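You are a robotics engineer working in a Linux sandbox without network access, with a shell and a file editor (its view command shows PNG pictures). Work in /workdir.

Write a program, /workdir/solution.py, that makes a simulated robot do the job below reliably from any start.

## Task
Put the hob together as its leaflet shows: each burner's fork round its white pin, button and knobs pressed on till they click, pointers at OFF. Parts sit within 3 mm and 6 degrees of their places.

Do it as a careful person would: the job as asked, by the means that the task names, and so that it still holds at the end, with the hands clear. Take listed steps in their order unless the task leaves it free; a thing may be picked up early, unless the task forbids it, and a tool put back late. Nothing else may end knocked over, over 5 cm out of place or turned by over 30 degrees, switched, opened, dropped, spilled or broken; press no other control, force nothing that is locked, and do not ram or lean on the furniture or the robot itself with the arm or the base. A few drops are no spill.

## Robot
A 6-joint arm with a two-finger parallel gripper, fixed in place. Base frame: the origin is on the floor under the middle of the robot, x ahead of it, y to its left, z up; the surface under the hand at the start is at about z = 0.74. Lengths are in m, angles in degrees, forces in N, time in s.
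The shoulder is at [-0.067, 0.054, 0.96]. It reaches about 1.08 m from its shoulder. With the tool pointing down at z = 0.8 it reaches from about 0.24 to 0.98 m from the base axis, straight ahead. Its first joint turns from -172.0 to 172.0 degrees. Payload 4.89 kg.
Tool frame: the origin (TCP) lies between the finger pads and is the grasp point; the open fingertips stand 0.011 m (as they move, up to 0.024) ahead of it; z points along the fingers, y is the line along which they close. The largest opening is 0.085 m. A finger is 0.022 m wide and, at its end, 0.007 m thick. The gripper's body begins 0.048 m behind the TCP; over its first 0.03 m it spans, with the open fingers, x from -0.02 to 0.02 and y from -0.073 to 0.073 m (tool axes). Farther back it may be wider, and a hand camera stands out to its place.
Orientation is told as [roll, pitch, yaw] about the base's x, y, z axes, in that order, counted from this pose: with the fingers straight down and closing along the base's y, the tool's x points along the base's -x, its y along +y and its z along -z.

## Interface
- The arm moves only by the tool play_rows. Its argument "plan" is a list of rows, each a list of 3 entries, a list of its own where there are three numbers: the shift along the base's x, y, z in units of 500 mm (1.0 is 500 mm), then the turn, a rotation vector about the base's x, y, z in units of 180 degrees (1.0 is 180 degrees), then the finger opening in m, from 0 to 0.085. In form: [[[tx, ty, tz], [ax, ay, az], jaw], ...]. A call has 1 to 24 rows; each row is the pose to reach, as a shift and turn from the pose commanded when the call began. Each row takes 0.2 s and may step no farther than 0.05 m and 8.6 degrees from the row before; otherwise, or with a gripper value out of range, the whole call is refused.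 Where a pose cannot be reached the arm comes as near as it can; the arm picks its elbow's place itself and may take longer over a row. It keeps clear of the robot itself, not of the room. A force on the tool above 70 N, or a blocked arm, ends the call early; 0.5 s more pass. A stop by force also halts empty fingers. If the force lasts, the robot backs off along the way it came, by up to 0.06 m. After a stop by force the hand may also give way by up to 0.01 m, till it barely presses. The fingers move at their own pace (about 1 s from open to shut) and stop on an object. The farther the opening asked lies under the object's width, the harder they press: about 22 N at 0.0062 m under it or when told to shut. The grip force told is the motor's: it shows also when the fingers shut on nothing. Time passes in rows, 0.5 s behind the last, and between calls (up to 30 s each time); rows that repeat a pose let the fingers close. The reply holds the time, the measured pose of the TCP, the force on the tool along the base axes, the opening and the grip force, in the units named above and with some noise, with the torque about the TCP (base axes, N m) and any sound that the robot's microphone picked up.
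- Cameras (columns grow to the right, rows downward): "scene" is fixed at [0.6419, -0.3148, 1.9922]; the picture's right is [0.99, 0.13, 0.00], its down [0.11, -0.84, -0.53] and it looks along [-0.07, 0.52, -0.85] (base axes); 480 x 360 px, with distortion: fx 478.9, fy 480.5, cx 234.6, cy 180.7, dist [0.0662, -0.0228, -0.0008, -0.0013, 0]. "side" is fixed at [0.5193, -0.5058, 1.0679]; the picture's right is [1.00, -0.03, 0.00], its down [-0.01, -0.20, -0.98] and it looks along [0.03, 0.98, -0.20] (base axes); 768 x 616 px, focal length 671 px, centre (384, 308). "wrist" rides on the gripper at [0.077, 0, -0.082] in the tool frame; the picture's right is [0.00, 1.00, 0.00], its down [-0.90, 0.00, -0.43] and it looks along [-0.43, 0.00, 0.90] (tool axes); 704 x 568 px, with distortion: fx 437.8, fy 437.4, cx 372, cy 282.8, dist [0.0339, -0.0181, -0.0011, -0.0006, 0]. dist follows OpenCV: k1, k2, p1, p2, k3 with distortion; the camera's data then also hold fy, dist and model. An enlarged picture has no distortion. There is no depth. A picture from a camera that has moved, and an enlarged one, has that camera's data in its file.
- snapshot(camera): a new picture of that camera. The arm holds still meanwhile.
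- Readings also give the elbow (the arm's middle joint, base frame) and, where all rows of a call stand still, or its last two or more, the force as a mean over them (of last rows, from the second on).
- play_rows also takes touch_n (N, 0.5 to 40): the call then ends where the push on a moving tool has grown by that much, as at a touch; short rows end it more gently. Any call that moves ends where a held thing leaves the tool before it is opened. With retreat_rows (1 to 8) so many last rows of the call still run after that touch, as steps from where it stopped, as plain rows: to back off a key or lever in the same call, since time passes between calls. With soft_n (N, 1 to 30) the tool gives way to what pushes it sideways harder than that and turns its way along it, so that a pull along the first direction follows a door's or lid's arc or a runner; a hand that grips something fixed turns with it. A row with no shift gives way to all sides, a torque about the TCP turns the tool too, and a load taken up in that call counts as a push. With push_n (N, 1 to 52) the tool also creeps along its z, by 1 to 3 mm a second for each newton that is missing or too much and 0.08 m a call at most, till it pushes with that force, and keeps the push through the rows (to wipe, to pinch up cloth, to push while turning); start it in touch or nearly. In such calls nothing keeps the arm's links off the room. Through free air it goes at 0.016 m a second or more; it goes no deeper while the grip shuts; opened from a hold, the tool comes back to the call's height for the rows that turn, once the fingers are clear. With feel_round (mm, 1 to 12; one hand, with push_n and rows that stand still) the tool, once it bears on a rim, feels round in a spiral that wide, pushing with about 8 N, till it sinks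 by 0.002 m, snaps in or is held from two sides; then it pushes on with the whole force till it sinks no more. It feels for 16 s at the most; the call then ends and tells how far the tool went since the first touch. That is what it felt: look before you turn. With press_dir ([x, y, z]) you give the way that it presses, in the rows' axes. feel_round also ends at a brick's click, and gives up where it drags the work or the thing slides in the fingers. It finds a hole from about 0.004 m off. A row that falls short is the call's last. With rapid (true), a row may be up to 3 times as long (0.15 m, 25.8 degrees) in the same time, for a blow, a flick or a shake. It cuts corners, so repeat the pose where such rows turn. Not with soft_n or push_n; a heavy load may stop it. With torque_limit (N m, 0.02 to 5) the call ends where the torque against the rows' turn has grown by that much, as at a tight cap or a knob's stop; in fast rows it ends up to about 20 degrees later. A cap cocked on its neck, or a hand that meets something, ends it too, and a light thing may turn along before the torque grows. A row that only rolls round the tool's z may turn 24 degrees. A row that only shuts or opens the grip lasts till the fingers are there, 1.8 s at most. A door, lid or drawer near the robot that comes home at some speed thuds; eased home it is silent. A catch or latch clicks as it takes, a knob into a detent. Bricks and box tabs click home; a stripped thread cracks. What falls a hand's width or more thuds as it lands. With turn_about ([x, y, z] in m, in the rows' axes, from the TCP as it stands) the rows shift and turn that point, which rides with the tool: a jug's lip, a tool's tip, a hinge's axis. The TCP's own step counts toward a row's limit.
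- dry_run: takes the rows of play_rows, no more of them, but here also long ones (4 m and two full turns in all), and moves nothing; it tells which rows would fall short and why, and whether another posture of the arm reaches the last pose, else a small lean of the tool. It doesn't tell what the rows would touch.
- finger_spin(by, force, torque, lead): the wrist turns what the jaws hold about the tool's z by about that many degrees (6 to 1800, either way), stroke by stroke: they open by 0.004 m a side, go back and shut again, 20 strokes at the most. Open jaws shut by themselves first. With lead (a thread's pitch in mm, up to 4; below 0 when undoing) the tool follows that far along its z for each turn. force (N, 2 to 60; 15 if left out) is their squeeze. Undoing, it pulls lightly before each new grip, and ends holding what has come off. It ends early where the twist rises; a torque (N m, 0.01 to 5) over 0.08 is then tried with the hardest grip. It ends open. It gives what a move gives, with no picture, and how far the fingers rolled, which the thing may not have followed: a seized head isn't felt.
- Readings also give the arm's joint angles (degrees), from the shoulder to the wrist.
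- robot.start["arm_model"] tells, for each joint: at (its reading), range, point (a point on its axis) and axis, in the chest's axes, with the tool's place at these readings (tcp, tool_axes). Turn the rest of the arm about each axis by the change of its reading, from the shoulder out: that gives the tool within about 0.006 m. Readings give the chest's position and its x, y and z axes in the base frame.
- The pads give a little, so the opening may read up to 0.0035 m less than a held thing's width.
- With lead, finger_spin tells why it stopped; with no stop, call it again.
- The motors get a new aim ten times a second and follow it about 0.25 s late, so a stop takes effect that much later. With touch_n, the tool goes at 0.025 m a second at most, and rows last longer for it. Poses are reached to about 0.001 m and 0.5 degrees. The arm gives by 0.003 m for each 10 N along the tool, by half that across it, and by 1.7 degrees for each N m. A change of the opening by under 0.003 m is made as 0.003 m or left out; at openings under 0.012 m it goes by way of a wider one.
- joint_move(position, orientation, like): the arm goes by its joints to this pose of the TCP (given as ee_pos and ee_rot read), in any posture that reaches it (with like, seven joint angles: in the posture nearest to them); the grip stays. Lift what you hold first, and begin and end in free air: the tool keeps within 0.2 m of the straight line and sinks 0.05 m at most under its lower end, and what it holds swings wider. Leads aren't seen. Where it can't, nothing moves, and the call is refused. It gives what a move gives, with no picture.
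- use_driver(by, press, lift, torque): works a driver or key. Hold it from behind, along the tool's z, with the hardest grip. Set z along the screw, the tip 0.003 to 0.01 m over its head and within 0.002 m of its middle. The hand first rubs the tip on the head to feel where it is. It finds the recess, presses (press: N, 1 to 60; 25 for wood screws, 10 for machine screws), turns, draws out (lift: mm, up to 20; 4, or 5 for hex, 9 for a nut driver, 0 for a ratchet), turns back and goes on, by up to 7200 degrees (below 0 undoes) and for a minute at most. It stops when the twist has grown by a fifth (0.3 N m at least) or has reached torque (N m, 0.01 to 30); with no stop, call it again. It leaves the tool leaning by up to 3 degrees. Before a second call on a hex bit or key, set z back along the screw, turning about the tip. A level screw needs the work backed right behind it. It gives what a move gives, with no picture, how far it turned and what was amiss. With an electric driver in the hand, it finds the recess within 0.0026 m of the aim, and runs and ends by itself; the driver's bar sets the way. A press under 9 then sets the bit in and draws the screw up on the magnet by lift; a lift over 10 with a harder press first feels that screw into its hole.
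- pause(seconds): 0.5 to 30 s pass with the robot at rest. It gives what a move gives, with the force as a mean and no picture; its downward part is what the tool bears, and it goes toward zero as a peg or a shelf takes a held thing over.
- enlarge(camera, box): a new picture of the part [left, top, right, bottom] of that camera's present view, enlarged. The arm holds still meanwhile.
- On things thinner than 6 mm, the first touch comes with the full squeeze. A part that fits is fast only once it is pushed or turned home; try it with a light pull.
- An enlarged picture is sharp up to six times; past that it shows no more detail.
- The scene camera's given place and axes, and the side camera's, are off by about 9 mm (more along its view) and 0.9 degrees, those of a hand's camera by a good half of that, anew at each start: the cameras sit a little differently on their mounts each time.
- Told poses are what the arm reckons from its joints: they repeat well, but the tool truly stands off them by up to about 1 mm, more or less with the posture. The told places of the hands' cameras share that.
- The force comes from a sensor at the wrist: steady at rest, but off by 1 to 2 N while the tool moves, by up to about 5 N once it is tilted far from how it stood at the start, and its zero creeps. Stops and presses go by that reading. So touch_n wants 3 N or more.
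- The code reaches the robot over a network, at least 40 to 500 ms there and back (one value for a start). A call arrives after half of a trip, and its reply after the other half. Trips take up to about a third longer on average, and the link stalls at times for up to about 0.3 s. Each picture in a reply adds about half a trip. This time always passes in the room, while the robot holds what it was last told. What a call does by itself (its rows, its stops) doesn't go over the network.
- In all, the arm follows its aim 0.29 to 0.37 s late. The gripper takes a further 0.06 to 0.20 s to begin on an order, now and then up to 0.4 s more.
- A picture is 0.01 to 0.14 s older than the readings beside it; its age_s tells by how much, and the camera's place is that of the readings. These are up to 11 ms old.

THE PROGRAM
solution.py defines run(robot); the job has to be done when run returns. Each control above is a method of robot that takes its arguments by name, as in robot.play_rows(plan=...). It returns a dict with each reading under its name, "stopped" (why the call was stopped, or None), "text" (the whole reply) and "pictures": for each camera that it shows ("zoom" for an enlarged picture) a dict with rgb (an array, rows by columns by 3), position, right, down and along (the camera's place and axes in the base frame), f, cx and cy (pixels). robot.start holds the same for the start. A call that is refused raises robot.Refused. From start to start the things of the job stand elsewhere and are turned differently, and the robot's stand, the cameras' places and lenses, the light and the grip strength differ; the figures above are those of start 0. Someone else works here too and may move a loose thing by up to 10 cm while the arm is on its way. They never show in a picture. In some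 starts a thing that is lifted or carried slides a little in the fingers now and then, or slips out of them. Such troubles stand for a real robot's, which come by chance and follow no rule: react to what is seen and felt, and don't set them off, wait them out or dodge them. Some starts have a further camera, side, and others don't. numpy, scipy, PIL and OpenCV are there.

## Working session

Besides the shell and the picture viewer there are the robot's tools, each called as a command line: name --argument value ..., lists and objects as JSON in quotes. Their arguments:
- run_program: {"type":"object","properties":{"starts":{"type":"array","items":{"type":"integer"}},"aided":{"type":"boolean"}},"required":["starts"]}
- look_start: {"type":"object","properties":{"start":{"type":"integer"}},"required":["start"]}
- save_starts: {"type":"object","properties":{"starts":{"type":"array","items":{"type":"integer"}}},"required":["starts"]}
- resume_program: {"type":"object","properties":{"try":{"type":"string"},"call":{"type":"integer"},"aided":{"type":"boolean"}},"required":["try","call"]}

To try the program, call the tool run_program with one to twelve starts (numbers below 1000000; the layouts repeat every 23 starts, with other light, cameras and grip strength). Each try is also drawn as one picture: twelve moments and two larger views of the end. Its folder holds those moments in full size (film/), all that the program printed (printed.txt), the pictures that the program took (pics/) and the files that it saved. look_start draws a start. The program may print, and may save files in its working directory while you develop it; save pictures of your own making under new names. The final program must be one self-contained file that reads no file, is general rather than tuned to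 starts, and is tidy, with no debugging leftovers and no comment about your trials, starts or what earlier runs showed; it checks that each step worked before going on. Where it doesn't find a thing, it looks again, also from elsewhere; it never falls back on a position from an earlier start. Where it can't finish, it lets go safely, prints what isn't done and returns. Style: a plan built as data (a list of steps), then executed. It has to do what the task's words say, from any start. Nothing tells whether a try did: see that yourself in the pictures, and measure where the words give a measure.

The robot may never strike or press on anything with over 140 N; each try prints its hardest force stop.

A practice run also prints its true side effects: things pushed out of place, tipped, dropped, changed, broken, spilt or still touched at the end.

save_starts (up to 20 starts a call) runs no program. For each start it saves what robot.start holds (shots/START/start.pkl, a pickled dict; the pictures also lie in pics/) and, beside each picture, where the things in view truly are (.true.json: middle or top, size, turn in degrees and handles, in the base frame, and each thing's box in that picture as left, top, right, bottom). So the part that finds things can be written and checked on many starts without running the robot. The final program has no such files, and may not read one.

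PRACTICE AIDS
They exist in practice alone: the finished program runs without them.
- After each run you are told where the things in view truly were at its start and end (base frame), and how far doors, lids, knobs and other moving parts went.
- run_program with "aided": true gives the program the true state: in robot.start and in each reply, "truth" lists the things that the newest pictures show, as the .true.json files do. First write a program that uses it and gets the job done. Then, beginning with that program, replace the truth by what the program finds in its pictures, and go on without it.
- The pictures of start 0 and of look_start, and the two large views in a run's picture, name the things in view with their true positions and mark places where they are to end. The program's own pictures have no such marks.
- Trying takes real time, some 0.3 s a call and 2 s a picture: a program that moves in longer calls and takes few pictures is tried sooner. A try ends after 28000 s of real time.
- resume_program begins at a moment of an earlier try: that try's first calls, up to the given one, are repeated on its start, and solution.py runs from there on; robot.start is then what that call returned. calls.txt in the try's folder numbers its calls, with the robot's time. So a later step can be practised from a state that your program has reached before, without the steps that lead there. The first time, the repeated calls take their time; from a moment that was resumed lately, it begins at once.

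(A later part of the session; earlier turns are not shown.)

run_program --starts '[36,37,38,39,40,41,42,43,44,45,46,47]'

```text
start 36: the program ran to its end; ended at 397 s after 247 calls; force stops 0; side effects: none; picture: runs/022_start36/film.png
truly, at the start (base frame, m): tabletop hob middle [0.488, 0.586, 0.783], turned -48.0 degrees; small burner base middle [0.605, 0.236, 0.751], turned -134.0 degrees; small flame ring middle [0.135, 0.718, 0.748], turned -17.0 degrees; small burner cap middle [0.196, 0.609, 0.747], turned 174.0 degrees; pan support middle [0.366, 0.896, 0.766], turned 55.0 degrees; large burner base middle [0.262, 0.733, 0.751], turned -121.0 degrees; large flame ring middle [0.759, 0.215, 0.748], turned -65.0 degrees; large burner cap middle [0.564, 0.332, 0.747], turned -50.0 degrees; pan support middle [0.782, 0.434, 0.766], turned -61.0 degrees; hob knob middle [0.263, 0.506, 0.753], turned 128.0 degrees; hob knob middle [0.44, 0.344, 0.753], turned -26.0 degrees; igniter button middle [0.332, 0.456, 0.748], turned 50.0 degrees
truly, at the end (base frame, m): tabletop hob middle [0.488, 0.586, 0.783], turned -48.0 degrees; small burner base middle [0.453, 0.672, 0.806], turned -48.0 degrees; small flame ring middle [0.447, 0.667, 0.82], turned -50.0 degrees; small burner cap middle [0.448, 0.667, 0.83], turned 157.0 degrees; pan support middle [0.448, 0.668, 0.821], turned 132.0 degrees; large burner base middle [0.572, 0.542, 0.806], turned -48.0 degrees; large flame ring middle [0.566, 0.537, 0.82], turned -29.0 degrees; large burner cap middle [0.566, 0.538, 0.83], turned 23.0 degrees; pan support middle [0.566, 0.537, 0.821], turned -137.0 degrees; hob knob middle [0.357, 0.584, 0.809], turned -48.0 degrees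; hob knob middle [0.475, 0.454, 0.809], turned -48.0 degrees; igniter button middle [0.416, 0.519, 0.804], turned 47.0 degrees; hob leaflet middle [0.774, 0.768, 0.873], turned -49.0 degrees
The hob is assembled.

start 37: the program ran to its end; ended at 507 s after 290 calls; force stops 0; side effects: none; picture: runs/022_start37/film.png
truly, at the start (base frame, m): tabletop hob middle [0.503, 0.613, 0.783], turned -128.0 degrees; small burner base middle [0.411, 0.312, 0.751], turned -82.0 degrees; small flame ring middle [0.353, 0.824, 0.748], turned 19.0 degrees; small burner cap middle [0.238, 0.678, 0.747], turned 45.0 degrees; pan support middle [0.228, 0.951, 0.766], turned 141.0 degrees; large burner base middle [0.125, 0.656, 0.751], turned 33.0 degrees; large flame ring middle [0.64, 0.226, 0.748], turned -145.0 degrees; large burner cap middle [0.553, 0.37, 0.747], turned -175.0 degrees; pan support middle [0.767, 0.493, 0.766], turned -92.0 degrees; hob knob middle [0.183, 0.75, 0.753], turned 5.0 degrees; hob knob middle [0.329, 0.428, 0.753], turned -40.0 degrees; igniter button middle [0.251, 0.503, 0.748], turned 145.0 degrees
truly, at the end (base frame, m): tabletop hob middle [0.503, 0.613, 0.783], turned -128.0 degrees; small burner base middle [0.582, 0.663, 0.806], turned -128.0 degrees; small flame ring middle [0.576, 0.667, 0.82], turned -49.0 degrees; small burner cap middle [0.576, 0.667, 0.83], turned -8.0 degrees; pan support middle [0.469, 0.528, 0.821], turned 52.0 degrees; large burner base middle [0.474, 0.524, 0.806], turned -128.0 degrees; large flame ring middle [0.469, 0.528, 0.82], turned -147.0 degrees; large burner cap middle [0.469, 0.528, 0.83], turned -167.0 degrees; pan support middle [0.577, 0.667, 0.821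], turned -128.0 degrees; hob knob middle [0.479, 0.743, 0.809], turned -128.0 degrees; hob knob middle [0.371, 0.604, 0.809], turned -128.0 degrees; igniter button middle [0.425, 0.673, 0.804], turned 139.0 degrees; hob leaflet middle [0.674, 0.886, 0.873], turned -45.0 degrees
large burner base: the part is no longer as it was
right knob: the part left the fingers
The hob is assembled.

start 38: the program ran to its end; ended at 450 s after 264 calls; force stops 0; side effects: none; picture: runs/022_start38/film.png
truly, at the start (base frame, m): tabletop hob middle [0.432, 0.589, 0.783], turned -47.0 degrees; small burner base middle [0.522, 0.322, 0.751], turned 117.0 degrees; small flame ring middle [0.251, 0.78, 0.748], turned -54.0 degrees; small burner cap middle [0.071, 0.738, 0.747], turned -179.0 degrees; pan support middle [0.217, 0.956, 0.766], turned 99.0 degrees; large burner base middle [0.259, 0.472, 0.751], turned -13.0 degrees; large flame ring middle [0.605, 0.192, 0.748], turned -132.0 degrees; large burner cap middle [0.622, 0.379, 0.747], turned 15.0 degrees; pan support middle [0.787, 0.337, 0.766], turned -152.0 degrees; hob knob middle [0.167, 0.64, 0.753], turned 75.0 degrees; hob knob middle [0.414, 0.347, 0.753], turned -45.0 degrees; igniter button middle [0.321, 0.383, 0.748], turned -151.0 degrees
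truly, at the end (base frame, m): tabletop hob middle [0.432, 0.589, 0.783], turned -47.0 degrees; small burner base middle [0.396, 0.675, 0.806], turned -47.0 degrees; small flame ring middle [0.39, 0.67, 0.82], turned -59.0 degrees; small burner cap middle [0.391, 0.67, 0.83], turned 162.0 degrees; pan support middle [0.391, 0.671, 0.821], turned 133.0 degrees; large burner base middle [0.515, 0.546, 0.806], turned -48.0 degrees; large flame ring middle [0.51, 0.542, 0.82], turned -93.0 degrees; large burner cap middle [0.511, 0.541, 0.83], turned 39.0 degrees; pan support middle [0.511, 0.541, 0.821], turned -137.0 degrees; hob knob middle [0.301, 0.587, 0.809], turned -47.0 degrees; hob knob middle [0.42, 0.458, 0.809], turned -47.0 degrees; igniter button middle [0.36, 0.522, 0.804], turned -154.0 degrees; hob leaflet middle [0.676, 0.709, 0.873], turned -45.0 degrees
pan support of the large burner: the part is no longer as it was
The hob is assembled.

start 39: the program ran to its end; ended at 455 s after 252 calls; force stops 0; side effects: none; picture: runs/022_start39/film.png
truly, at the start (base frame, m): tabletop hob middle [0.495, 0.636, 0.783], turned -45.0 degrees; small burner base middle [0.465, 0.403, 0.751], turned 37.0 degrees; small flame ring middle [0.082, 0.824, 0.748], turned 99.0 degrees; small burner cap middle [0.305, 0.558, 0.747], turned -66.0 degrees; pan support middle [0.371, 0.945, 0.766], turned 175.0 degrees; large burner base middle [0.245, 0.776, 0.751], turned 177.0 degrees; large flame ring middle [0.693, 0.278, 0.748], turned -41.0 degrees; large burner cap middle [0.529, 0.34, 0.747], turned -53.0 degrees; pan support middle [0.769, 0.421, 0.766], turned -98.0 degrees; hob knob middle [0.27, 0.621, 0.753], turned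 53.0 degrees; hob knob middle [0.408, 0.451, 0.753], turned -172.0 degrees; igniter button middle [0.35, 0.509, 0.748], turned -79.0 degrees
truly, at the end (base frame, m): tabletop hob middle [0.495, 0.636, 0.783], turned -45.0 degrees; small burner base middle [0.455, 0.721, 0.806], turned -45.0 degrees; small flame ring middle [0.45, 0.716, 0.82], turned 72.0 degrees; small burner cap middle [0.45, 0.716, 0.83], turned -67.0 degrees; pan support middle [0.45, 0.716, 0.821], turned -135.0 degrees; large burner base middle [0.58, 0.597, 0.806], turned -45.0 degrees; large flame ring middle [0.575, 0.592, 0.82], turned -10.0 degrees; large burner cap middle [0.575, 0.592, 0.83], turned -36.0 degrees; pan support middle [0.575, 0.593, 0.821], turned -135.0 degrees; hob knob middle [0.363, 0.629, 0.809], turned -45.0 degrees; hob knob middle [0.488, 0.505, 0.809], turned -45.0 degrees; igniter button middle [0.426, 0.567, 0.804], turned -80.0 degrees; hob leaflet middle [0.78, 0.812, 0.873], turned -52.0 degrees
left knob: the fingers have no room
The hob is assembled.

start 40: the program ran to its end; ended at 467 s after 261 calls; force stops 0; side effects: none; picture: runs/022_start40/film.png
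truly, at the start (base frame, m): tabletop hob middle [0.497, 0.545, 0.783], turned -44.0 degrees; small burner base middle [0.48, 0.284, 0.751], turned 15.0 degrees; small flame ring middle [0.239, 0.741, 0.748], turned 58.0 degrees; small burner cap middle [0.067, 0.707, 0.747], turned 129.0 degrees; pan support middle [0.327, 0.894, 0.766], turned 85.0 degrees; large burner base middle [0.215, 0.62, 0.751], turned 54.0 degrees; large flame ring middle [0.616, 0.221, 0.748], turned -108.0 degrees; large burner cap middle [0.646, 0.102, 0.747], turned 29.0 degrees; pan support middle [0.846, 0.445, 0.766], turned 138.0 degrees; hob knob middle [0.226, 0.479, 0.753], turned 15.0 degrees; hob knob middle [0.399, 0.386, 0.753], turned -75.0 degrees; igniter button middle [0.319, 0.482, 0.748], turned -96.0 degrees
truly, at the end (base frame, m): tabletop hob middle [0.497, 0.545, 0.783], turned -44.0 degrees; small burner base middle [0.456, 0.629, 0.806], turned -43.0 degrees; small flame ring middle [0.451, 0.624, 0.82], turned 42.0 degrees; small burner cap middle [0.45, 0.623, 0.83], turned 100.0 degrees; pan support middle [0.45, 0.624, 0.821], turned 137.0 degrees; large burner base middle [0.583, 0.507, 0.806], turned -43.0 degrees; large flame ring middle [0.579, 0.502, 0.82], turned -81.0 degrees; large burner cap middle [0.578, 0.502, 0.83], turned 61.0 degrees; pan support middle [0.579, 0.502, 0.821], turned 46.0 degrees; hob knob middle [0.366, 0.534, 0.809], turned -43.0 degrees; hob knob middle [0.493, 0.413, 0.809], turned -44.0 degrees; igniter button middle [0.43, 0.474, 0.804], turned -92.0 degrees; hob leaflet middle [0.68, 0.771, 0.873], turned -45.0 degrees
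large flame ring: the part is no longer as it was
The hob is assembled.

start 41: the program ran to its end; ended at 466 s after 272 calls; force stops 0; side effects: none; picture: runs/022_start41/film.png
truly, at the start (base frame, m): tabletop hob middle [0.463, 0.624, 0.783], turned -44.0 degrees; small burner base middle [0.624, 0.218, 0.751], turned -43.0 degrees; small flame ring middle [0.058, 0.847, 0.748], turned -147.0 degrees; small burner cap middle [0.161, 0.713, 0.747], turned 79.0 degrees; pan support middle [0.361, 0.966, 0.766], turned -108.0 degrees; large burner base middle [0.242, 0.757, 0.751], turned -44.0 degrees; large flame ring middle [0.565, 0.287, 0.748], turned 177.0 degrees; large burner cap middle [0.702, 0.15, 0.747], turned -58.0 degrees; pan support middle [0.739, 0.429, 0.766], turned -92.0 degrees; hob knob middle [0.281, 0.542, 0.753], turned 12.0 degrees; hob knob middle [0.46, 0.345, 0.753], turned 145.0 degrees; igniter button middle [0.308, 0.454, 0.748], turned 42.0 degrees
truly, at the end (base frame, m): tabletop hob middle [0.463, 0.623, 0.783], turned -44.0 degrees; small burner base middle [0.421, 0.707, 0.806], turned -43.0 degrees; small flame ring middle [0.417, 0.702, 0.82], turned -176.0 degrees; small burner cap middle [0.417, 0.702, 0.83], turned 50.0 degrees; pan support middle [0.418, 0.703, 0.821], turned -44.0 degrees; large burner base middle [0.549, 0.585, 0.806], turned -43.0 degrees; large flame ring middle [0.544, 0.58, 0.82], turned -151.0 degrees; large burner cap middle [0.544, 0.58, 0.83], turned -12.0 degrees; pan support middle [0.544, 0.58, 0.821], turned -134.0 degrees; hob knob middle [0.332, 0.614, 0.809], turned -44.0 degrees; hob knob middle [0.459, 0.492, 0.809], turned -44.0 degrees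; igniter button middle [0.396, 0.553, 0.804], turned 44.0 degrees; hob leaflet middle [0.704, 0.837, 0.873], turned -47.0 degrees
large burner base: the part left the fingers
The hob is assembled.

start 42: the program ran to its end; ended at 480 s after 297 calls; force stops 0; side effects: none; picture: runs/022_start42/film.png
truly, at the start (base frame, m): tabletop hob middle [0.494, 0.705, 0.783], turned 125.0 degrees; small burner base middle [0.666, 0.338, 0.751], turned 8.0 degrees; small flame ring middle [0.081, 0.789, 0.748], turned 72.0 degrees; small burner cap middle [0.169, 0.808, 0.747], turned 127.0 degrees; pan support middle [0.338, 0.974, 0.766], turned 146.0 degrees; large burner base middle [0.109, 0.908, 0.751], turned 65.0 degrees; large flame ring middle [0.709, 0.214, 0.748], turned 84.0 degrees; large burner cap middle [0.534, 0.332, 0.747], turned -53.0 degrees; pan support middle [0.771, 0.488, 0.766], turned -94.0 degrees; hob knob middle [0.213, 0.703, 0.753], turned 125.0 degrees; hob knob middle [0.452, 0.447, 0.753], turned -26.0 degrees; igniter button middle [0.357, 0.49, 0.748], turned 158.0 degrees
truly, at the end (base frame, m): tabletop hob middle [0.494, 0.705, 0.783], turned 125.0 degrees; small burner base middle [0.519, 0.615, 0.806], turned 126.0 degrees; small flame ring middle [0.525, 0.62, 0.82], turned 48.0 degrees; small burner cap middle [0.525, 0.619, 0.83], turned 100.0 degrees; pan support middle [0.423, 0.763, 0.821], turned 126.0 degrees; large burner base middle [0.417, 0.759, 0.806], turned 126.0 degrees; large flame ring middle [0.423, 0.763, 0.82], turned 134.0 degrees; large burner cap middle [0.423, 0.762, 0.83], turned -30.0 degrees; pan support middle [0.525, 0.619, 0.821], turned -55.0 degrees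; hob knob middle [0.523, 0.834, 0.809], turned 126.0 degrees; hob knob middle [0.625, 0.69, 0.809], turned 126.0 degrees; igniter button middle [0.574, 0.762, 0.804], turned 166.0 degrees; hob leaflet middle [0.715, 0.902, 0.873], turned -45.0 degrees
right knob: the part left the fingers
The hob is assembled.

start 43: the program ran to its end; ended at 486 s after 288 calls; force stops 0; side effects: none; picture: runs/022_start43/film.png
truly, at the start (base frame, m): tabletop hob middle [0.436, 0.705, 0.783], turned -47.0 degrees; small burner base middle [0.598, 0.32, 0.751], turned 140.0 degrees; small flame ring middle [0.121, 0.799, 0.748], turned -136.0 degrees; small burner cap middle [0.147, 0.699, 0.747], turned 117.0 degrees; pan support middle [0.235, 0.942, 0.766], turned 131.0 degrees; large burner base middle [0.02, 0.935, 0.751], turned -16.0 degrees; large flame ring middle [0.425, 0.436, 0.748], turned -135.0 degrees; large burner cap middle [0.558, 0.403, 0.747], turned -164.0 degrees; pan support middle [0.73, 0.505, 0.766], turned 32.0 degrees; hob knob middle [0.209, 0.631, 0.753], turned 159.0 degrees; hob knob middle [0.318, 0.573, 0.753], turned 52.0 degrees; igniter button middle [0.246, 0.582, 0.748], turned 85.0 degrees
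truly, at the end (base frame, m): tabletop hob middle [0.436, 0.705, 0.783], turned -47.0 degrees; small burner base middle [0.397, 0.793, 0.806], turned -16.0 degrees; small flame ring middle [0.394, 0.787, 0.82], turned -153.0 degrees; small burner cap middle [0.395, 0.786, 0.83], turned 99.0 degrees; pan support middle [0.395, 0.787, 0.821], turned 133.0 degrees; large burner base middle [0.519, 0.662, 0.806], turned -47.0 degrees; large flame ring middle [0.514, 0.657, 0.82], turned -122.0 degrees; large burner cap middle [0.515, 0.658, 0.83], turned -150.0 degrees; pan support middle [0.514, 0.658, 0.821], turned 133.0 degrees; hob knob middle [0.304, 0.703, 0.809], turned -47.0 degrees; hob knob middle [0.424, 0.574, 0.809], turned -47.0 degrees; igniter button middle [0.364, 0.639, 0.804], turned 121.0 degrees; hob leaflet middle [0.617, 0.94, 0.873], turned -36.0 degrees
small flame ring: the part left the fingers
igniter button: the part is no longer as it was
The hob is assembled.

start 44: the program ran to its end; ended at 539 s after 304 calls; force stops 0; side effects: none; picture: runs/022_start44/film.png
truly, at the start (base frame, m): tabletop hob middle [0.488, 0.645, 0.783], turned -138.0 degrees; small burner base middle [0.506, 0.249, 0.751], turned -85.0 degrees; small flame ring middle [0.159, 0.69, 0.748], turned 120.0 degrees; small burner cap middle [0.284, 0.525, 0.747], turned -123.0 degrees; pan support middle [0.31, 0.808, 0.766], turned -143.0 degrees; large burner base middle [0.07, 0.829, 0.751], turned -107.0 degrees; large flame ring middle [0.685, 0.229, 0.748], turned -161.0 degrees; large burner cap middle [0.595, 0.412, 0.747], turned -10.0 degrees; pan support middle [0.828, 0.341, 0.766], turned 11.0 degrees; hob knob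 middle [0.211, 0.576, 0.753], turned -88.0 degrees; hob knob middle [0.441, 0.351, 0.753], turned -68.0 degrees; igniter button middle [0.396, 0.385, 0.748], turned -2.0 degrees
truly, at the end (base frame, m): tabletop hob middle [0.488, 0.645, 0.783], turned -138.0 degrees; small burner base middle [0.575, 0.68, 0.806], turned -138.0 degrees; small flame ring middle [0.57, 0.685, 0.82], turned 147.0 degrees; small burner cap middle [0.57, 0.685, 0.83], turned -95.0 degrees; pan support middle [0.57, 0.686, 0.821], turned -138.0 degrees; large burner base middle [0.444, 0.562, 0.806], turned -138.0 degrees; large flame ring middle [0.439, 0.568, 0.82], turned -76.0 degrees; large burner cap middle [0.439, 0.568, 0.83], turned 44.0 degrees; pan support middle [0.44, 0.568, 0.821], turned 42.0 degrees; hob knob middle [0.488, 0.777, 0.809], turned -138.0 degrees; hob knob middle [0.357, 0.659, 0.809], turned -138.0 degrees; igniter button middle [0.423, 0.718, 0.804], turned 45.0 degrees; hob leaflet middle [0.743, 0.823, 0.873], turned -45.0 degrees
small flame ring: the part left the fingers
pan support of the small burner: the part left the fingers
The hob is assembled.

start 45: the program ran to its end; ended at 464 s after 274 calls; force stops 0; side effects: none; picture: runs/022_start45/film.png
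truly, at the start (base frame, m): tabletop hob middle [0.527, 0.673, 0.783], turned -43.0 degrees; small burner base middle [0.537, 0.391, 0.751], turned 113.0 degrees; small flame ring middle [0.19, 0.936, 0.748], turned 28.0 degrees; small burner cap middle [0.178, 0.843, 0.747], turned -159.0 degrees; pan support middle [0.394, 0.969, 0.766], turned 121.0 degrees; large burner base middle [0.29, 0.763, 0.751], turned -46.0 degrees; large flame ring middle [0.664, 0.417, 0.748], turned -101.0 degrees; large burner cap middle [0.73, 0.303, 0.747], turned 73.0 degrees; pan support middle [0.874, 0.472, 0.766], turned 147.0 degrees; hob knob middle [0.4, 0.541, 0.753], turned 152.0 degrees; hob knob middle [0.488, 0.453, 0.753], turned -25.0 degrees; igniter button middle [0.435, 0.486, 0.748], turned 31.0 degrees
truly, at the end (base frame, m): tabletop hob middle [0.527, 0.673, 0.783], turned -43.0 degrees; small burner base middle [0.482, 0.758, 0.806], turned -22.0 degrees; small flame ring middle [0.479, 0.751, 0.82], turned -3.0 degrees; small burner cap middle [0.479, 0.752, 0.83], turned 176.0 degrees; pan support middle [0.48, 0.752, 0.821], turned 137.0 degrees; large burner base middle [0.613, 0.637, 0.806], turned -43.0 degrees; large flame ring middle [0.608, 0.632, 0.82], turned -81.0 degrees; large burner cap middle [0.608, 0.632, 0.83], turned 101.0 degrees; pan support middle [0.609, 0.632, 0.821], turned 137.0 degrees; hob knob middle [0.395, 0.662, 0.809], turned -42.0 degrees; hob knob middle [0.524, 0.542, 0.809], turned -43.0 degrees; igniter button middle [0.46, 0.602, 0.804], turned 44.0 degrees; hob leaflet middle [0.706, 0.952, 0.873], turned -44.0 degrees
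small flame ring: the part left the fingers
The hob is assembled.

start 46: the program ran to its end; ended at 464 s after 252 calls; force stops 0; side effects: none; picture: runs/022_start46/film.png
truly, at the start (base frame, m): tabletop hob middle [0.599, 0.531, 0.783], turned -138.0 degrees; small burner base middle [0.6, 0.257, 0.751], turned 79.0 degrees; small flame ring middle [0.236, 0.802, 0.748], turned -166.0 degrees; small burner cap middle [0.333, 0.567, 0.747], turned -163.0 degrees; pan support middle [0.379, 0.901, 0.766], turned -51.0 degrees; large burner base middle [0.139, 0.661, 0.751], turned -157.0 degrees; large flame ring middle [0.819, 0.152, 0.748], turned -64.0 degrees; large burner cap middle [0.715, 0.285, 0.747], turned 25.0 degrees; pan support middle [0.853, 0.384, 0.766], turned -117.0 degrees; hob knob middle [0.37, 0.434, 0.753], turned -163.0 degrees; hob knob middle [0.449, 0.341, 0.753], turned 85.0 degrees; igniter button middle [0.423, 0.398, 0.748], turned -47.0 degrees
truly, at the end (base frame, m): tabletop hob middle [0.599, 0.531, 0.783], turned -138.0 degrees; small burner base middle [0.686, 0.565, 0.806], turned -138.0 degrees; small flame ring middle [0.681, 0.571, 0.82], turned 115.0 degrees; small burner cap middle [0.681, 0.571, 0.83], turned 150.0 degrees; pan support middle [0.55, 0.453, 0.821], turned -138.0 degrees; large burner base middle [0.555, 0.447, 0.806], turned -138.0 degrees; large flame ring middle [0.55, 0.453, 0.82], turned -69.0 degrees; large burner cap middle [0.55, 0.453, 0.83], turned 15.0 degrees; pan support middle [0.681, 0.571, 0.821], turned -138.0 degrees; hob knob middle [0.599, 0.662, 0.809], turned -138.0 degrees; hob knob middle [0.468, 0.545, 0.809], turned -139.0 degrees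; igniter button middle [0.533, 0.604, 0.804], turned -36.0 degrees; hob leaflet middle [0.78, 0.78, 0.873], turned -45.0 degrees
The hob is assembled.

start 47: the program ran to its end; ended at 442 s after 246 calls; force stops 0; side effects: none; picture: runs/022_start47/film.png
truly, at the start (base frame, m): tabletop hob middle [0.556, 0.706, 0.783], turned -54.0 degrees; small burner base middle [0.693, 0.327, 0.751], turned -99.0 degrees; small flame ring middle [0.109, 0.927, 0.748], turned -158.0 degrees; small burner cap middle [0.293, 0.815, 0.747], turned -40.0 degrees; pan support middle [0.259, 0.958, 0.766], turned 37.0 degrees; large burner base middle [0.237, 0.715, 0.751], turned 44.0 degrees; large flame ring middle [0.806, 0.261, 0.748], turned -144.0 degrees; large burner cap middle [0.644, 0.442, 0.747], turned -45.0 degrees; pan support middle [0.839, 0.461, 0.766], turned -74.0 degrees; hob knob middle [0.307, 0.668, 0.753], turned -14.0 degrees; hob knob middle [0.541, 0.382, 0.753], turned -90.0 degrees; igniter button middle [0.437, 0.504, 0.748], turned -77.0 degrees
truly, at the end (base frame, m): tabletop hob middle [0.556, 0.706, 0.783], turned -54.0 degrees; small burner base middle [0.53, 0.796, 0.806], turned -54.0 degrees; small flame ring middle [0.525, 0.792, 0.82], turned 163.0 degrees; small burner cap middle [0.525, 0.791, 0.83], turned -21.0 degrees; pan support middle [0.526, 0.791, 0.821], turned 36.0 degrees; large burner base middle [0.633, 0.653, 0.806], turned -54.0 degrees; large flame ring middle [0.628, 0.649, 0.82], turned -121.0 degrees; large burner cap middle [0.628, 0.649, 0.83], turned -39.0 degrees; pan support middle [0.628, 0.649, 0.821], turned -54.0 degrees; hob knob middle [0.425, 0.72, 0.809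], turned -54.0 degrees; hob knob middle [0.528, 0.577, 0.809], turned -54.0 degrees; igniter button middle [0.477, 0.648, 0.804], turned -71.0 degrees; hob leaflet middle [0.776, 0.897, 0.873], turned -51.0 degrees
The hob is assembled.
```

```bash
cd /workdir; cp solution.py /tmp/final_022.py; for s in 43 45; do echo == $s; ls runs/022_start$s/pics | grep png | head -60 | tr '\n' ' '; echo; sed -n 20,110p runs/022_start$s/calls.txt | tr '\n' ';' | cut -c1-3000; echo; done; cat dev/mont.py; cat dev/rp.py
```

```text
== 43
000_scene.png 000_side.png 000_wrist.png 001_scene.png 003_wrist.png 006_wrist.png 008_wrist.png 011_wrist.png 013_wrist.png 017_wrist.png 019_wrist.png 022_wrist.png 025_wrist.png 027_wrist.png 030_wrist.png 033_wrist.png 037_wrist.png 039_wrist.png 044_wrist.png 048_wrist.png 050_wrist.png 057_wrist.png 059_wrist.png 062_wrist.png 064_wrist.png 069_wrist.png 073_wrist.png 075_wrist.png 081_wrist.png 084_wrist.png 086_wrist.png 089_wrist.png 096_wrist.png 098_wrist.png 101_wrist.png 104_wrist.png 107_wrist.png 109_wrist.png 113_wrist.png 115_wrist.png 117_wrist.png 122_wrist.png 124_wrist.png 127_wrist.png 132_wrist.png 135_wrist.png 137_wrist.png 139_wrist.png 144_wrist.png 146_wrist.png 148_wrist.png 154_wrist.png 156_wrist.png 158_wrist.png 161_wrist.png 165_wrist.png 167_wrist.png 169_wrist.png 175_wrist.png 177_wrist.png 
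20 37.3 s snapshot;21 40.7 s play_rows;22 40.8 s snapshot;23 46.3 s play_rows;24 46.4 s snapshot;25 52.0 s play_rows;26 52.1 s snapshot;27 60.5 s play_rows;28 61.6 s play_rows;29 61.7 s snapshot;30 64.6 s play_rows;31 64.7 s snapshot;32 66.9 s play_rows;33 69.2 s play_rows;34 71.6 s play_rows;35 71.7 s snapshot;36 76.7 s play_rows;37 78.7 s play_rows;38 78.8 s snapshot;39 81.3 s play_rows;40 81.4 s snapshot;41 83.1 s play_rows;42 85.6 s play_rows;43 87.0 s play_rows;44 88.8 s play_rows;45 88.9 s snapshot;46 91.4 s play_rows;47 91.5 s snapshot;48 95.2 s play_rows;49 95.3 s snapshot;50 98.1 s play_rows;51 98.2 s snapshot;52 100.5 s play_rows;53 102.0 s play_rows;54 104.4 s play_rows;55 104.5 s snapshot;56 109.7 s play_rows;57 110.7 s play_rows;58 110.8 s snapshot;59 112.3 s play_rows;60 112.4 s snapshot;61 113.7 s play_rows;62 116.2 s play_rows;63 117.8 s play_rows;64 119.6 s play_rows;65 119.7 s snapshot;66 123.6 s play_rows;67 123.7 s snapshot;68 127.4 s play_rows;69 127.5 s snapshot;70 130.2 s play_rows;71 130.2 s snapshot;72 132.5 s play_rows;73 134.8 s play_rows;74 136.6 s play_rows;75 138.0 s play_rows;76 140.0 s play_rows;77 140.2 s snapshot;78 143.3 s play_rows;79 143.5 s snapshot;80 147.2 s play_rows;81 147.3 s snapshot;82 152.2 s play_rows;83 153.6 s play_rows;84 153.7 s snapshot;85 157.1 s play_rows;86 157.2 s snapshot;87 161.0 s play_rows;88 161.1 s snapshot;89 166.0 s play_rows;90 167.4 s play_rows;91 167.5 s snapshot;92 171.8 s play_rows;93 171.9 s snapshot;94 174.6 s play_rows;95 174.7 s snapshot;96 177.0 s play_rows;97 178.8 s play_rows;98 181.2 s play_rows;99 181.3 s snapshot;100 184.8 s play_rows;101 184.9 s snapshot;102 186.4 s play_rows;103 186.5 s snapshot;104 187.8 s play_rows;105 189.7 s play_rows;106 191.0 s play_rows;107 192.6 s play_rows;108 192.8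 s snapshot;109 196.5 s play_rows;110 196.8 s snapshot;

== 45
000_scene.png 000_side.png 000_wrist.png 001_scene.png 003_wrist.png 006_wrist.png 008_wrist.png 011_wrist.png 013_wrist.png 017_wrist.png 019_wrist.png 022_wrist.png 025_wrist.png 027_wrist.png 030_wrist.png 033_wrist.png 037_wrist.png 040_wrist.png 045_wrist.png 049_wrist.png 051_wrist.png 058_wrist.png 060_wrist.png 063_wrist.png 065_wrist.png 070_wrist.png 073_wrist.png 075_wrist.png 081_wrist.png 084_wrist.png 086_wrist.png 089_wrist.png 096_wrist.png 098_wrist.png 101_wrist.png 104_wrist.png 107_wrist.png 109_wrist.png 113_wrist.png 115_wrist.png 118_wrist.png 122_wrist.png 125_wrist.png 127_wrist.png 132_wrist.png 135_wrist.png 137_wrist.png 139_wrist.png 144_wrist.png 146_wrist.png 148_wrist.png 154_wrist.png 156_wrist.png 158_wrist.png 160_wrist.png 165_wrist.png 167_wrist.png 169_wrist.png 175_wrist.png 177_wrist.png 
20 36.0 s snapshot;21 39.5 s play_rows;22 39.6 s snapshot;23 45.1 s play_rows;24 45.1 s snapshot;25 50.8 s play_rows;26 50.9 s snapshot;27 59.7 s play_rows;28 61.8 s play_rows;29 61.8 s snapshot;30 64.7 s play_rows;31 64.8 s snapshot;32 67.0 s play_rows;33 69.2 s play_rows;34 71.6 s play_rows;35 71.6 s snapshot;36 76.6 s play_rows;37 79.3 s play_rows;38 79.4 s snapshot;39 80.8 s play_rows;40 80.9 s snapshot;41 83.0 s play_rows;42 85.5 s play_rows;43 87.0 s play_rows;44 88.7 s play_rows;45 88.8 s snapshot;46 93.2 s play_rows;47 93.2 s snapshot;48 96.1 s play_rows;49 96.2 s snapshot;50 98.5 s play_rows;51 98.5 s snapshot;52 100.7 s play_rows;53 102.2 s play_rows;54 104.6 s play_rows;55 104.7 s snapshot;56 108.3 s play_rows;57 108.3 s snapshot;58 110.0 s play_rows;59 110.1 s snapshot;60 111.3 s play_rows;61 113.8 s play_rows;62 115.3 s play_rows;63 117.0 s play_rows;64 117.1 s snapshot;65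 121.8 s play_rows;66 121.9 s snapshot;67 127.5 s play_rows;68 127.5 s snapshot;69 130.4 s play_rows;70 130.5 s snapshot;71 132.7 s play_rows;72 134.4 s play_rows;73 136.0 s play_rows;74 137.6 s play_rows;75 139.3 s play_rows;76 139.4 s snapshot;77 141.9 s play_rows;78 141.9 s snapshot;79 145.6 s play_rows;80 145.7 s snapshot;81 150.6 s play_rows;82 151.9 s play_rows;83 152.0 s snapshot;84 155.6 s play_rows;85 155.6 s snapshot;86 159.2 s play_rows;87 159.3 s snapshot;88 164.2 s play_rows;89 165.5 s play_rows;90 165.5 s snapshot;91 171.7 s play_rows;92 171.7 s snapshot;93 174.4 s play_rows;94 174.5 s snapshot;95 176.7 s play_rows;96 178.2 s play_rows;97 180.5 s play_rows;98 180.6 s snapshot;99 184.2 s play_rows;100 184.3 s snapshot;101 185.8 s play_rows;102 185.8 s snapshot;103 187.0 s play_rows;104 188.8 s play_rows;105 190.3 s play_rows;106 191.8 s play_rows;107 191.9 s snapshot;108 195.9 s play_rows;109 196.0 s snapshot;110 200.4 s play_rows;

import sys,cv2,numpy as np
out=sys.argv[1]; cols=int(sys.argv[2]); w=int(sys.argv[3]); fs=sys.argv[4:]
ims=[]
for f in fs:
    im=cv2.imread(f); h=int(w*0.807); im=cv2.resize(im,(w,h),interpolation=cv2.INTER_AREA)
    cv2.putText(im,f.split('/')[-1][:-4],(3,14),0,0.5,(0,255,255),1); ims.append(im)
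while len(ims)%cols: ims.append(ims[0]*0)
cv2.imwrite(out,np.vstack([np.hstack(ims[i:i+cols]) for i in range(0,len(ims),cols)]))
import sys,pickle,glob,json,re,os; sys.path.insert(0,'/workdir/dev')
from sol import *
from PIL import Image
class Run:
    def __init__(s,n,start='*'):
        s.dir=glob.glob(f'/workdir/runs/{n:03d}_start{start}')[0]
        r=pickle.load(open(s.dir+'/rec.pkl','rb')); s.start,s.log=r[:2]
        class R: start=s.start
        s.arm=Arm(R)
        s.txt=txt=open(s.dir+('/log.txt' if os.path.exists(s.dir+'/log.txt') else '/printed.txt')).read()
        if len(r)>2: s.arm.mount,s.arm.offsets,s.hob=r[2]
        else:
            m=re.search(r'mount \[(.*?)\] \[(.*?)\] offsets \[(.*?)\] hob \[(.*?)\] (\S+)',txt)
            a=[np.array(g.split(),float) for g in m.groups()]
            s.arm.mount=np.r_[a[0]*MM,np.radians(a[1])]; s.arm.offsets=np.radians(a[2]); s.hob=upright(a[3]*MM,a[4][0])
        files=sorted(glob.glob(s.dir+'/pics/*_wrist.png'),key=lambda f:int(f.split('/')[-1].split('_')[0]))[1:]
        calls=[i+1 for i,(n,k,rep) in enumerate(s.log) if n=='snapshot' and k['camera']=='wrist']
        s.files=dict(zip(calls,files))
    def view(s,c):
        for n,k,rep in s.log[:c][::-1]:
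            if 'ee_pos' in rep: s.arm.read(rep); break
        pic=dict(s.log[c-1][2]['pictures']['wrist']); pic['rgb']=np.array(Image.open(s.files[c]).convert('RGB'))
        class R:
            @staticmethod
            def snapshot(camera): return {'pictures':{'wrist':pic}}
        s.arm.robot=R
        return s.arm.look()
def draw(view,items,centre=None,half=130,zoom=3):
    img=view.rgb.astype(np.uint8)
    c=view.project(centre if centre is not None else items[0][1][:3,3]); x0,y0=int(c[0])-half,int(c[1])-half
    M=np.array([[zoom,0,-x0*zoom+(zoom-1)/2],[0,zoom,-y0*zoom+(zoom-1)/2]],float)
    out=cv2.warpAffine(img,M,(2*half*zoom,2*half*zoom),flags=cv2.INTER_CUBIC)
    for (shape,pose),col in zip(items,[(255,0,0),(0,255,255),(255,0,255),(255,255,0)]):
        p=model_edges(view,shape,pose)[0]
        for q in view.project(apply(pose,p)):
            cv2.circle(out,tuple(np.rint(M@np.r_[q,1]).astype(int).tolist()),1,col,-1)
    return out
def save(imgs,name,cols=3):
    h=max(i.shape[0] for i in imgs); w=max(i.shape[1] for i in imgs)
    out=np.zeros((h*((len(imgs)+cols-1)//cols),w*cols,3),np.uint8)
    for k,i in enumerate(imgs): out[k//cols*h:k//cols*h+i.shape[0],k%cols*w:k%cols*w+i.shape[1]]=i
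    Image.fromarray(out).save(name)
def raw(n,st,calls,name='/tmp/a.png',cols=3,scale=0.6):
    r=Run(n,st); ims=[]
    for c in calls:
        i=cv2.resize(np.array(Image.open(r.files[c]).convert('RGB')),None,fx=scale,fy=scale,interpolation=cv2.INTER_AREA)
        cv2.putText(i,str(c),(5,18),0,.6,(255,255,0),2); ims.append(i)
    save(ims,name,cols)
if __name__=='__main__':
    raw(int(sys.argv[1]),sys.argv[2],[int(a) for a in sys.argv[3:]])
```

View /workdir/runs/022_start43/film.png

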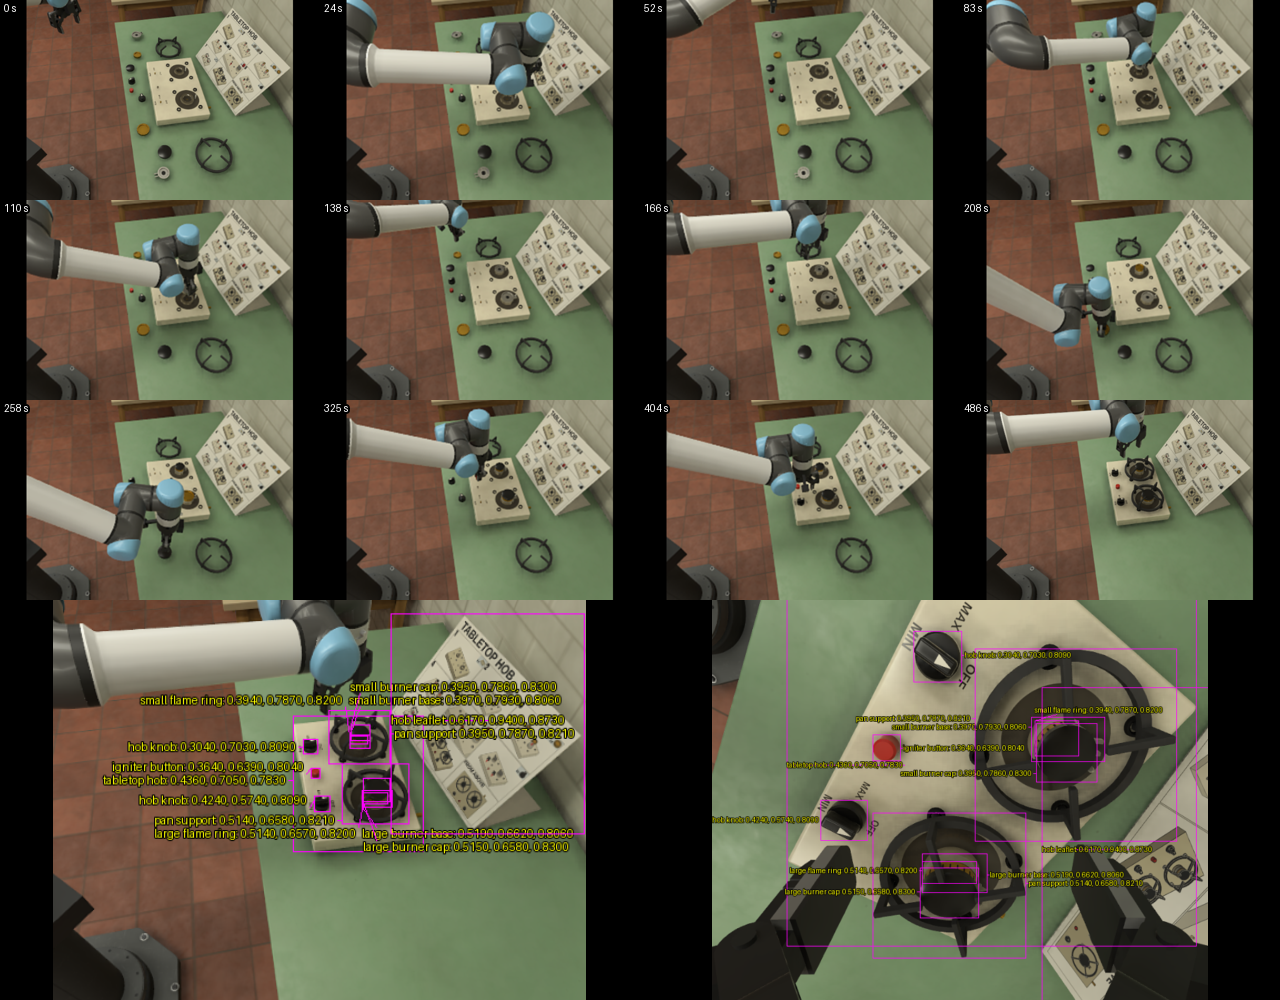

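```bash
cd /workdir; P=runs/022_start43/pics; python3 dev/mont.py /tmp/a.png 3 600 $P/030_wrist.png $P/033_wrist.png $P/037_wrist.png $P/039_wrist.png $P/044_wrist.png $P/048_wrist.png $P/050_wrist.png $P/057_wrist.png $P/059_wrist.png; P=runs/022_start45/pics; python3 dev/mont.py /tmp/b.png 3 600 $P/030_wrist.png $P/033_wrist.png $P/037_wrist.png $P/040_wrist.png $P/045_wrist.png $P/049_wrist.png $P/051_wrist.png $P/058_wrist.png $P/060_wrist.png
```

```text
(no output)
```

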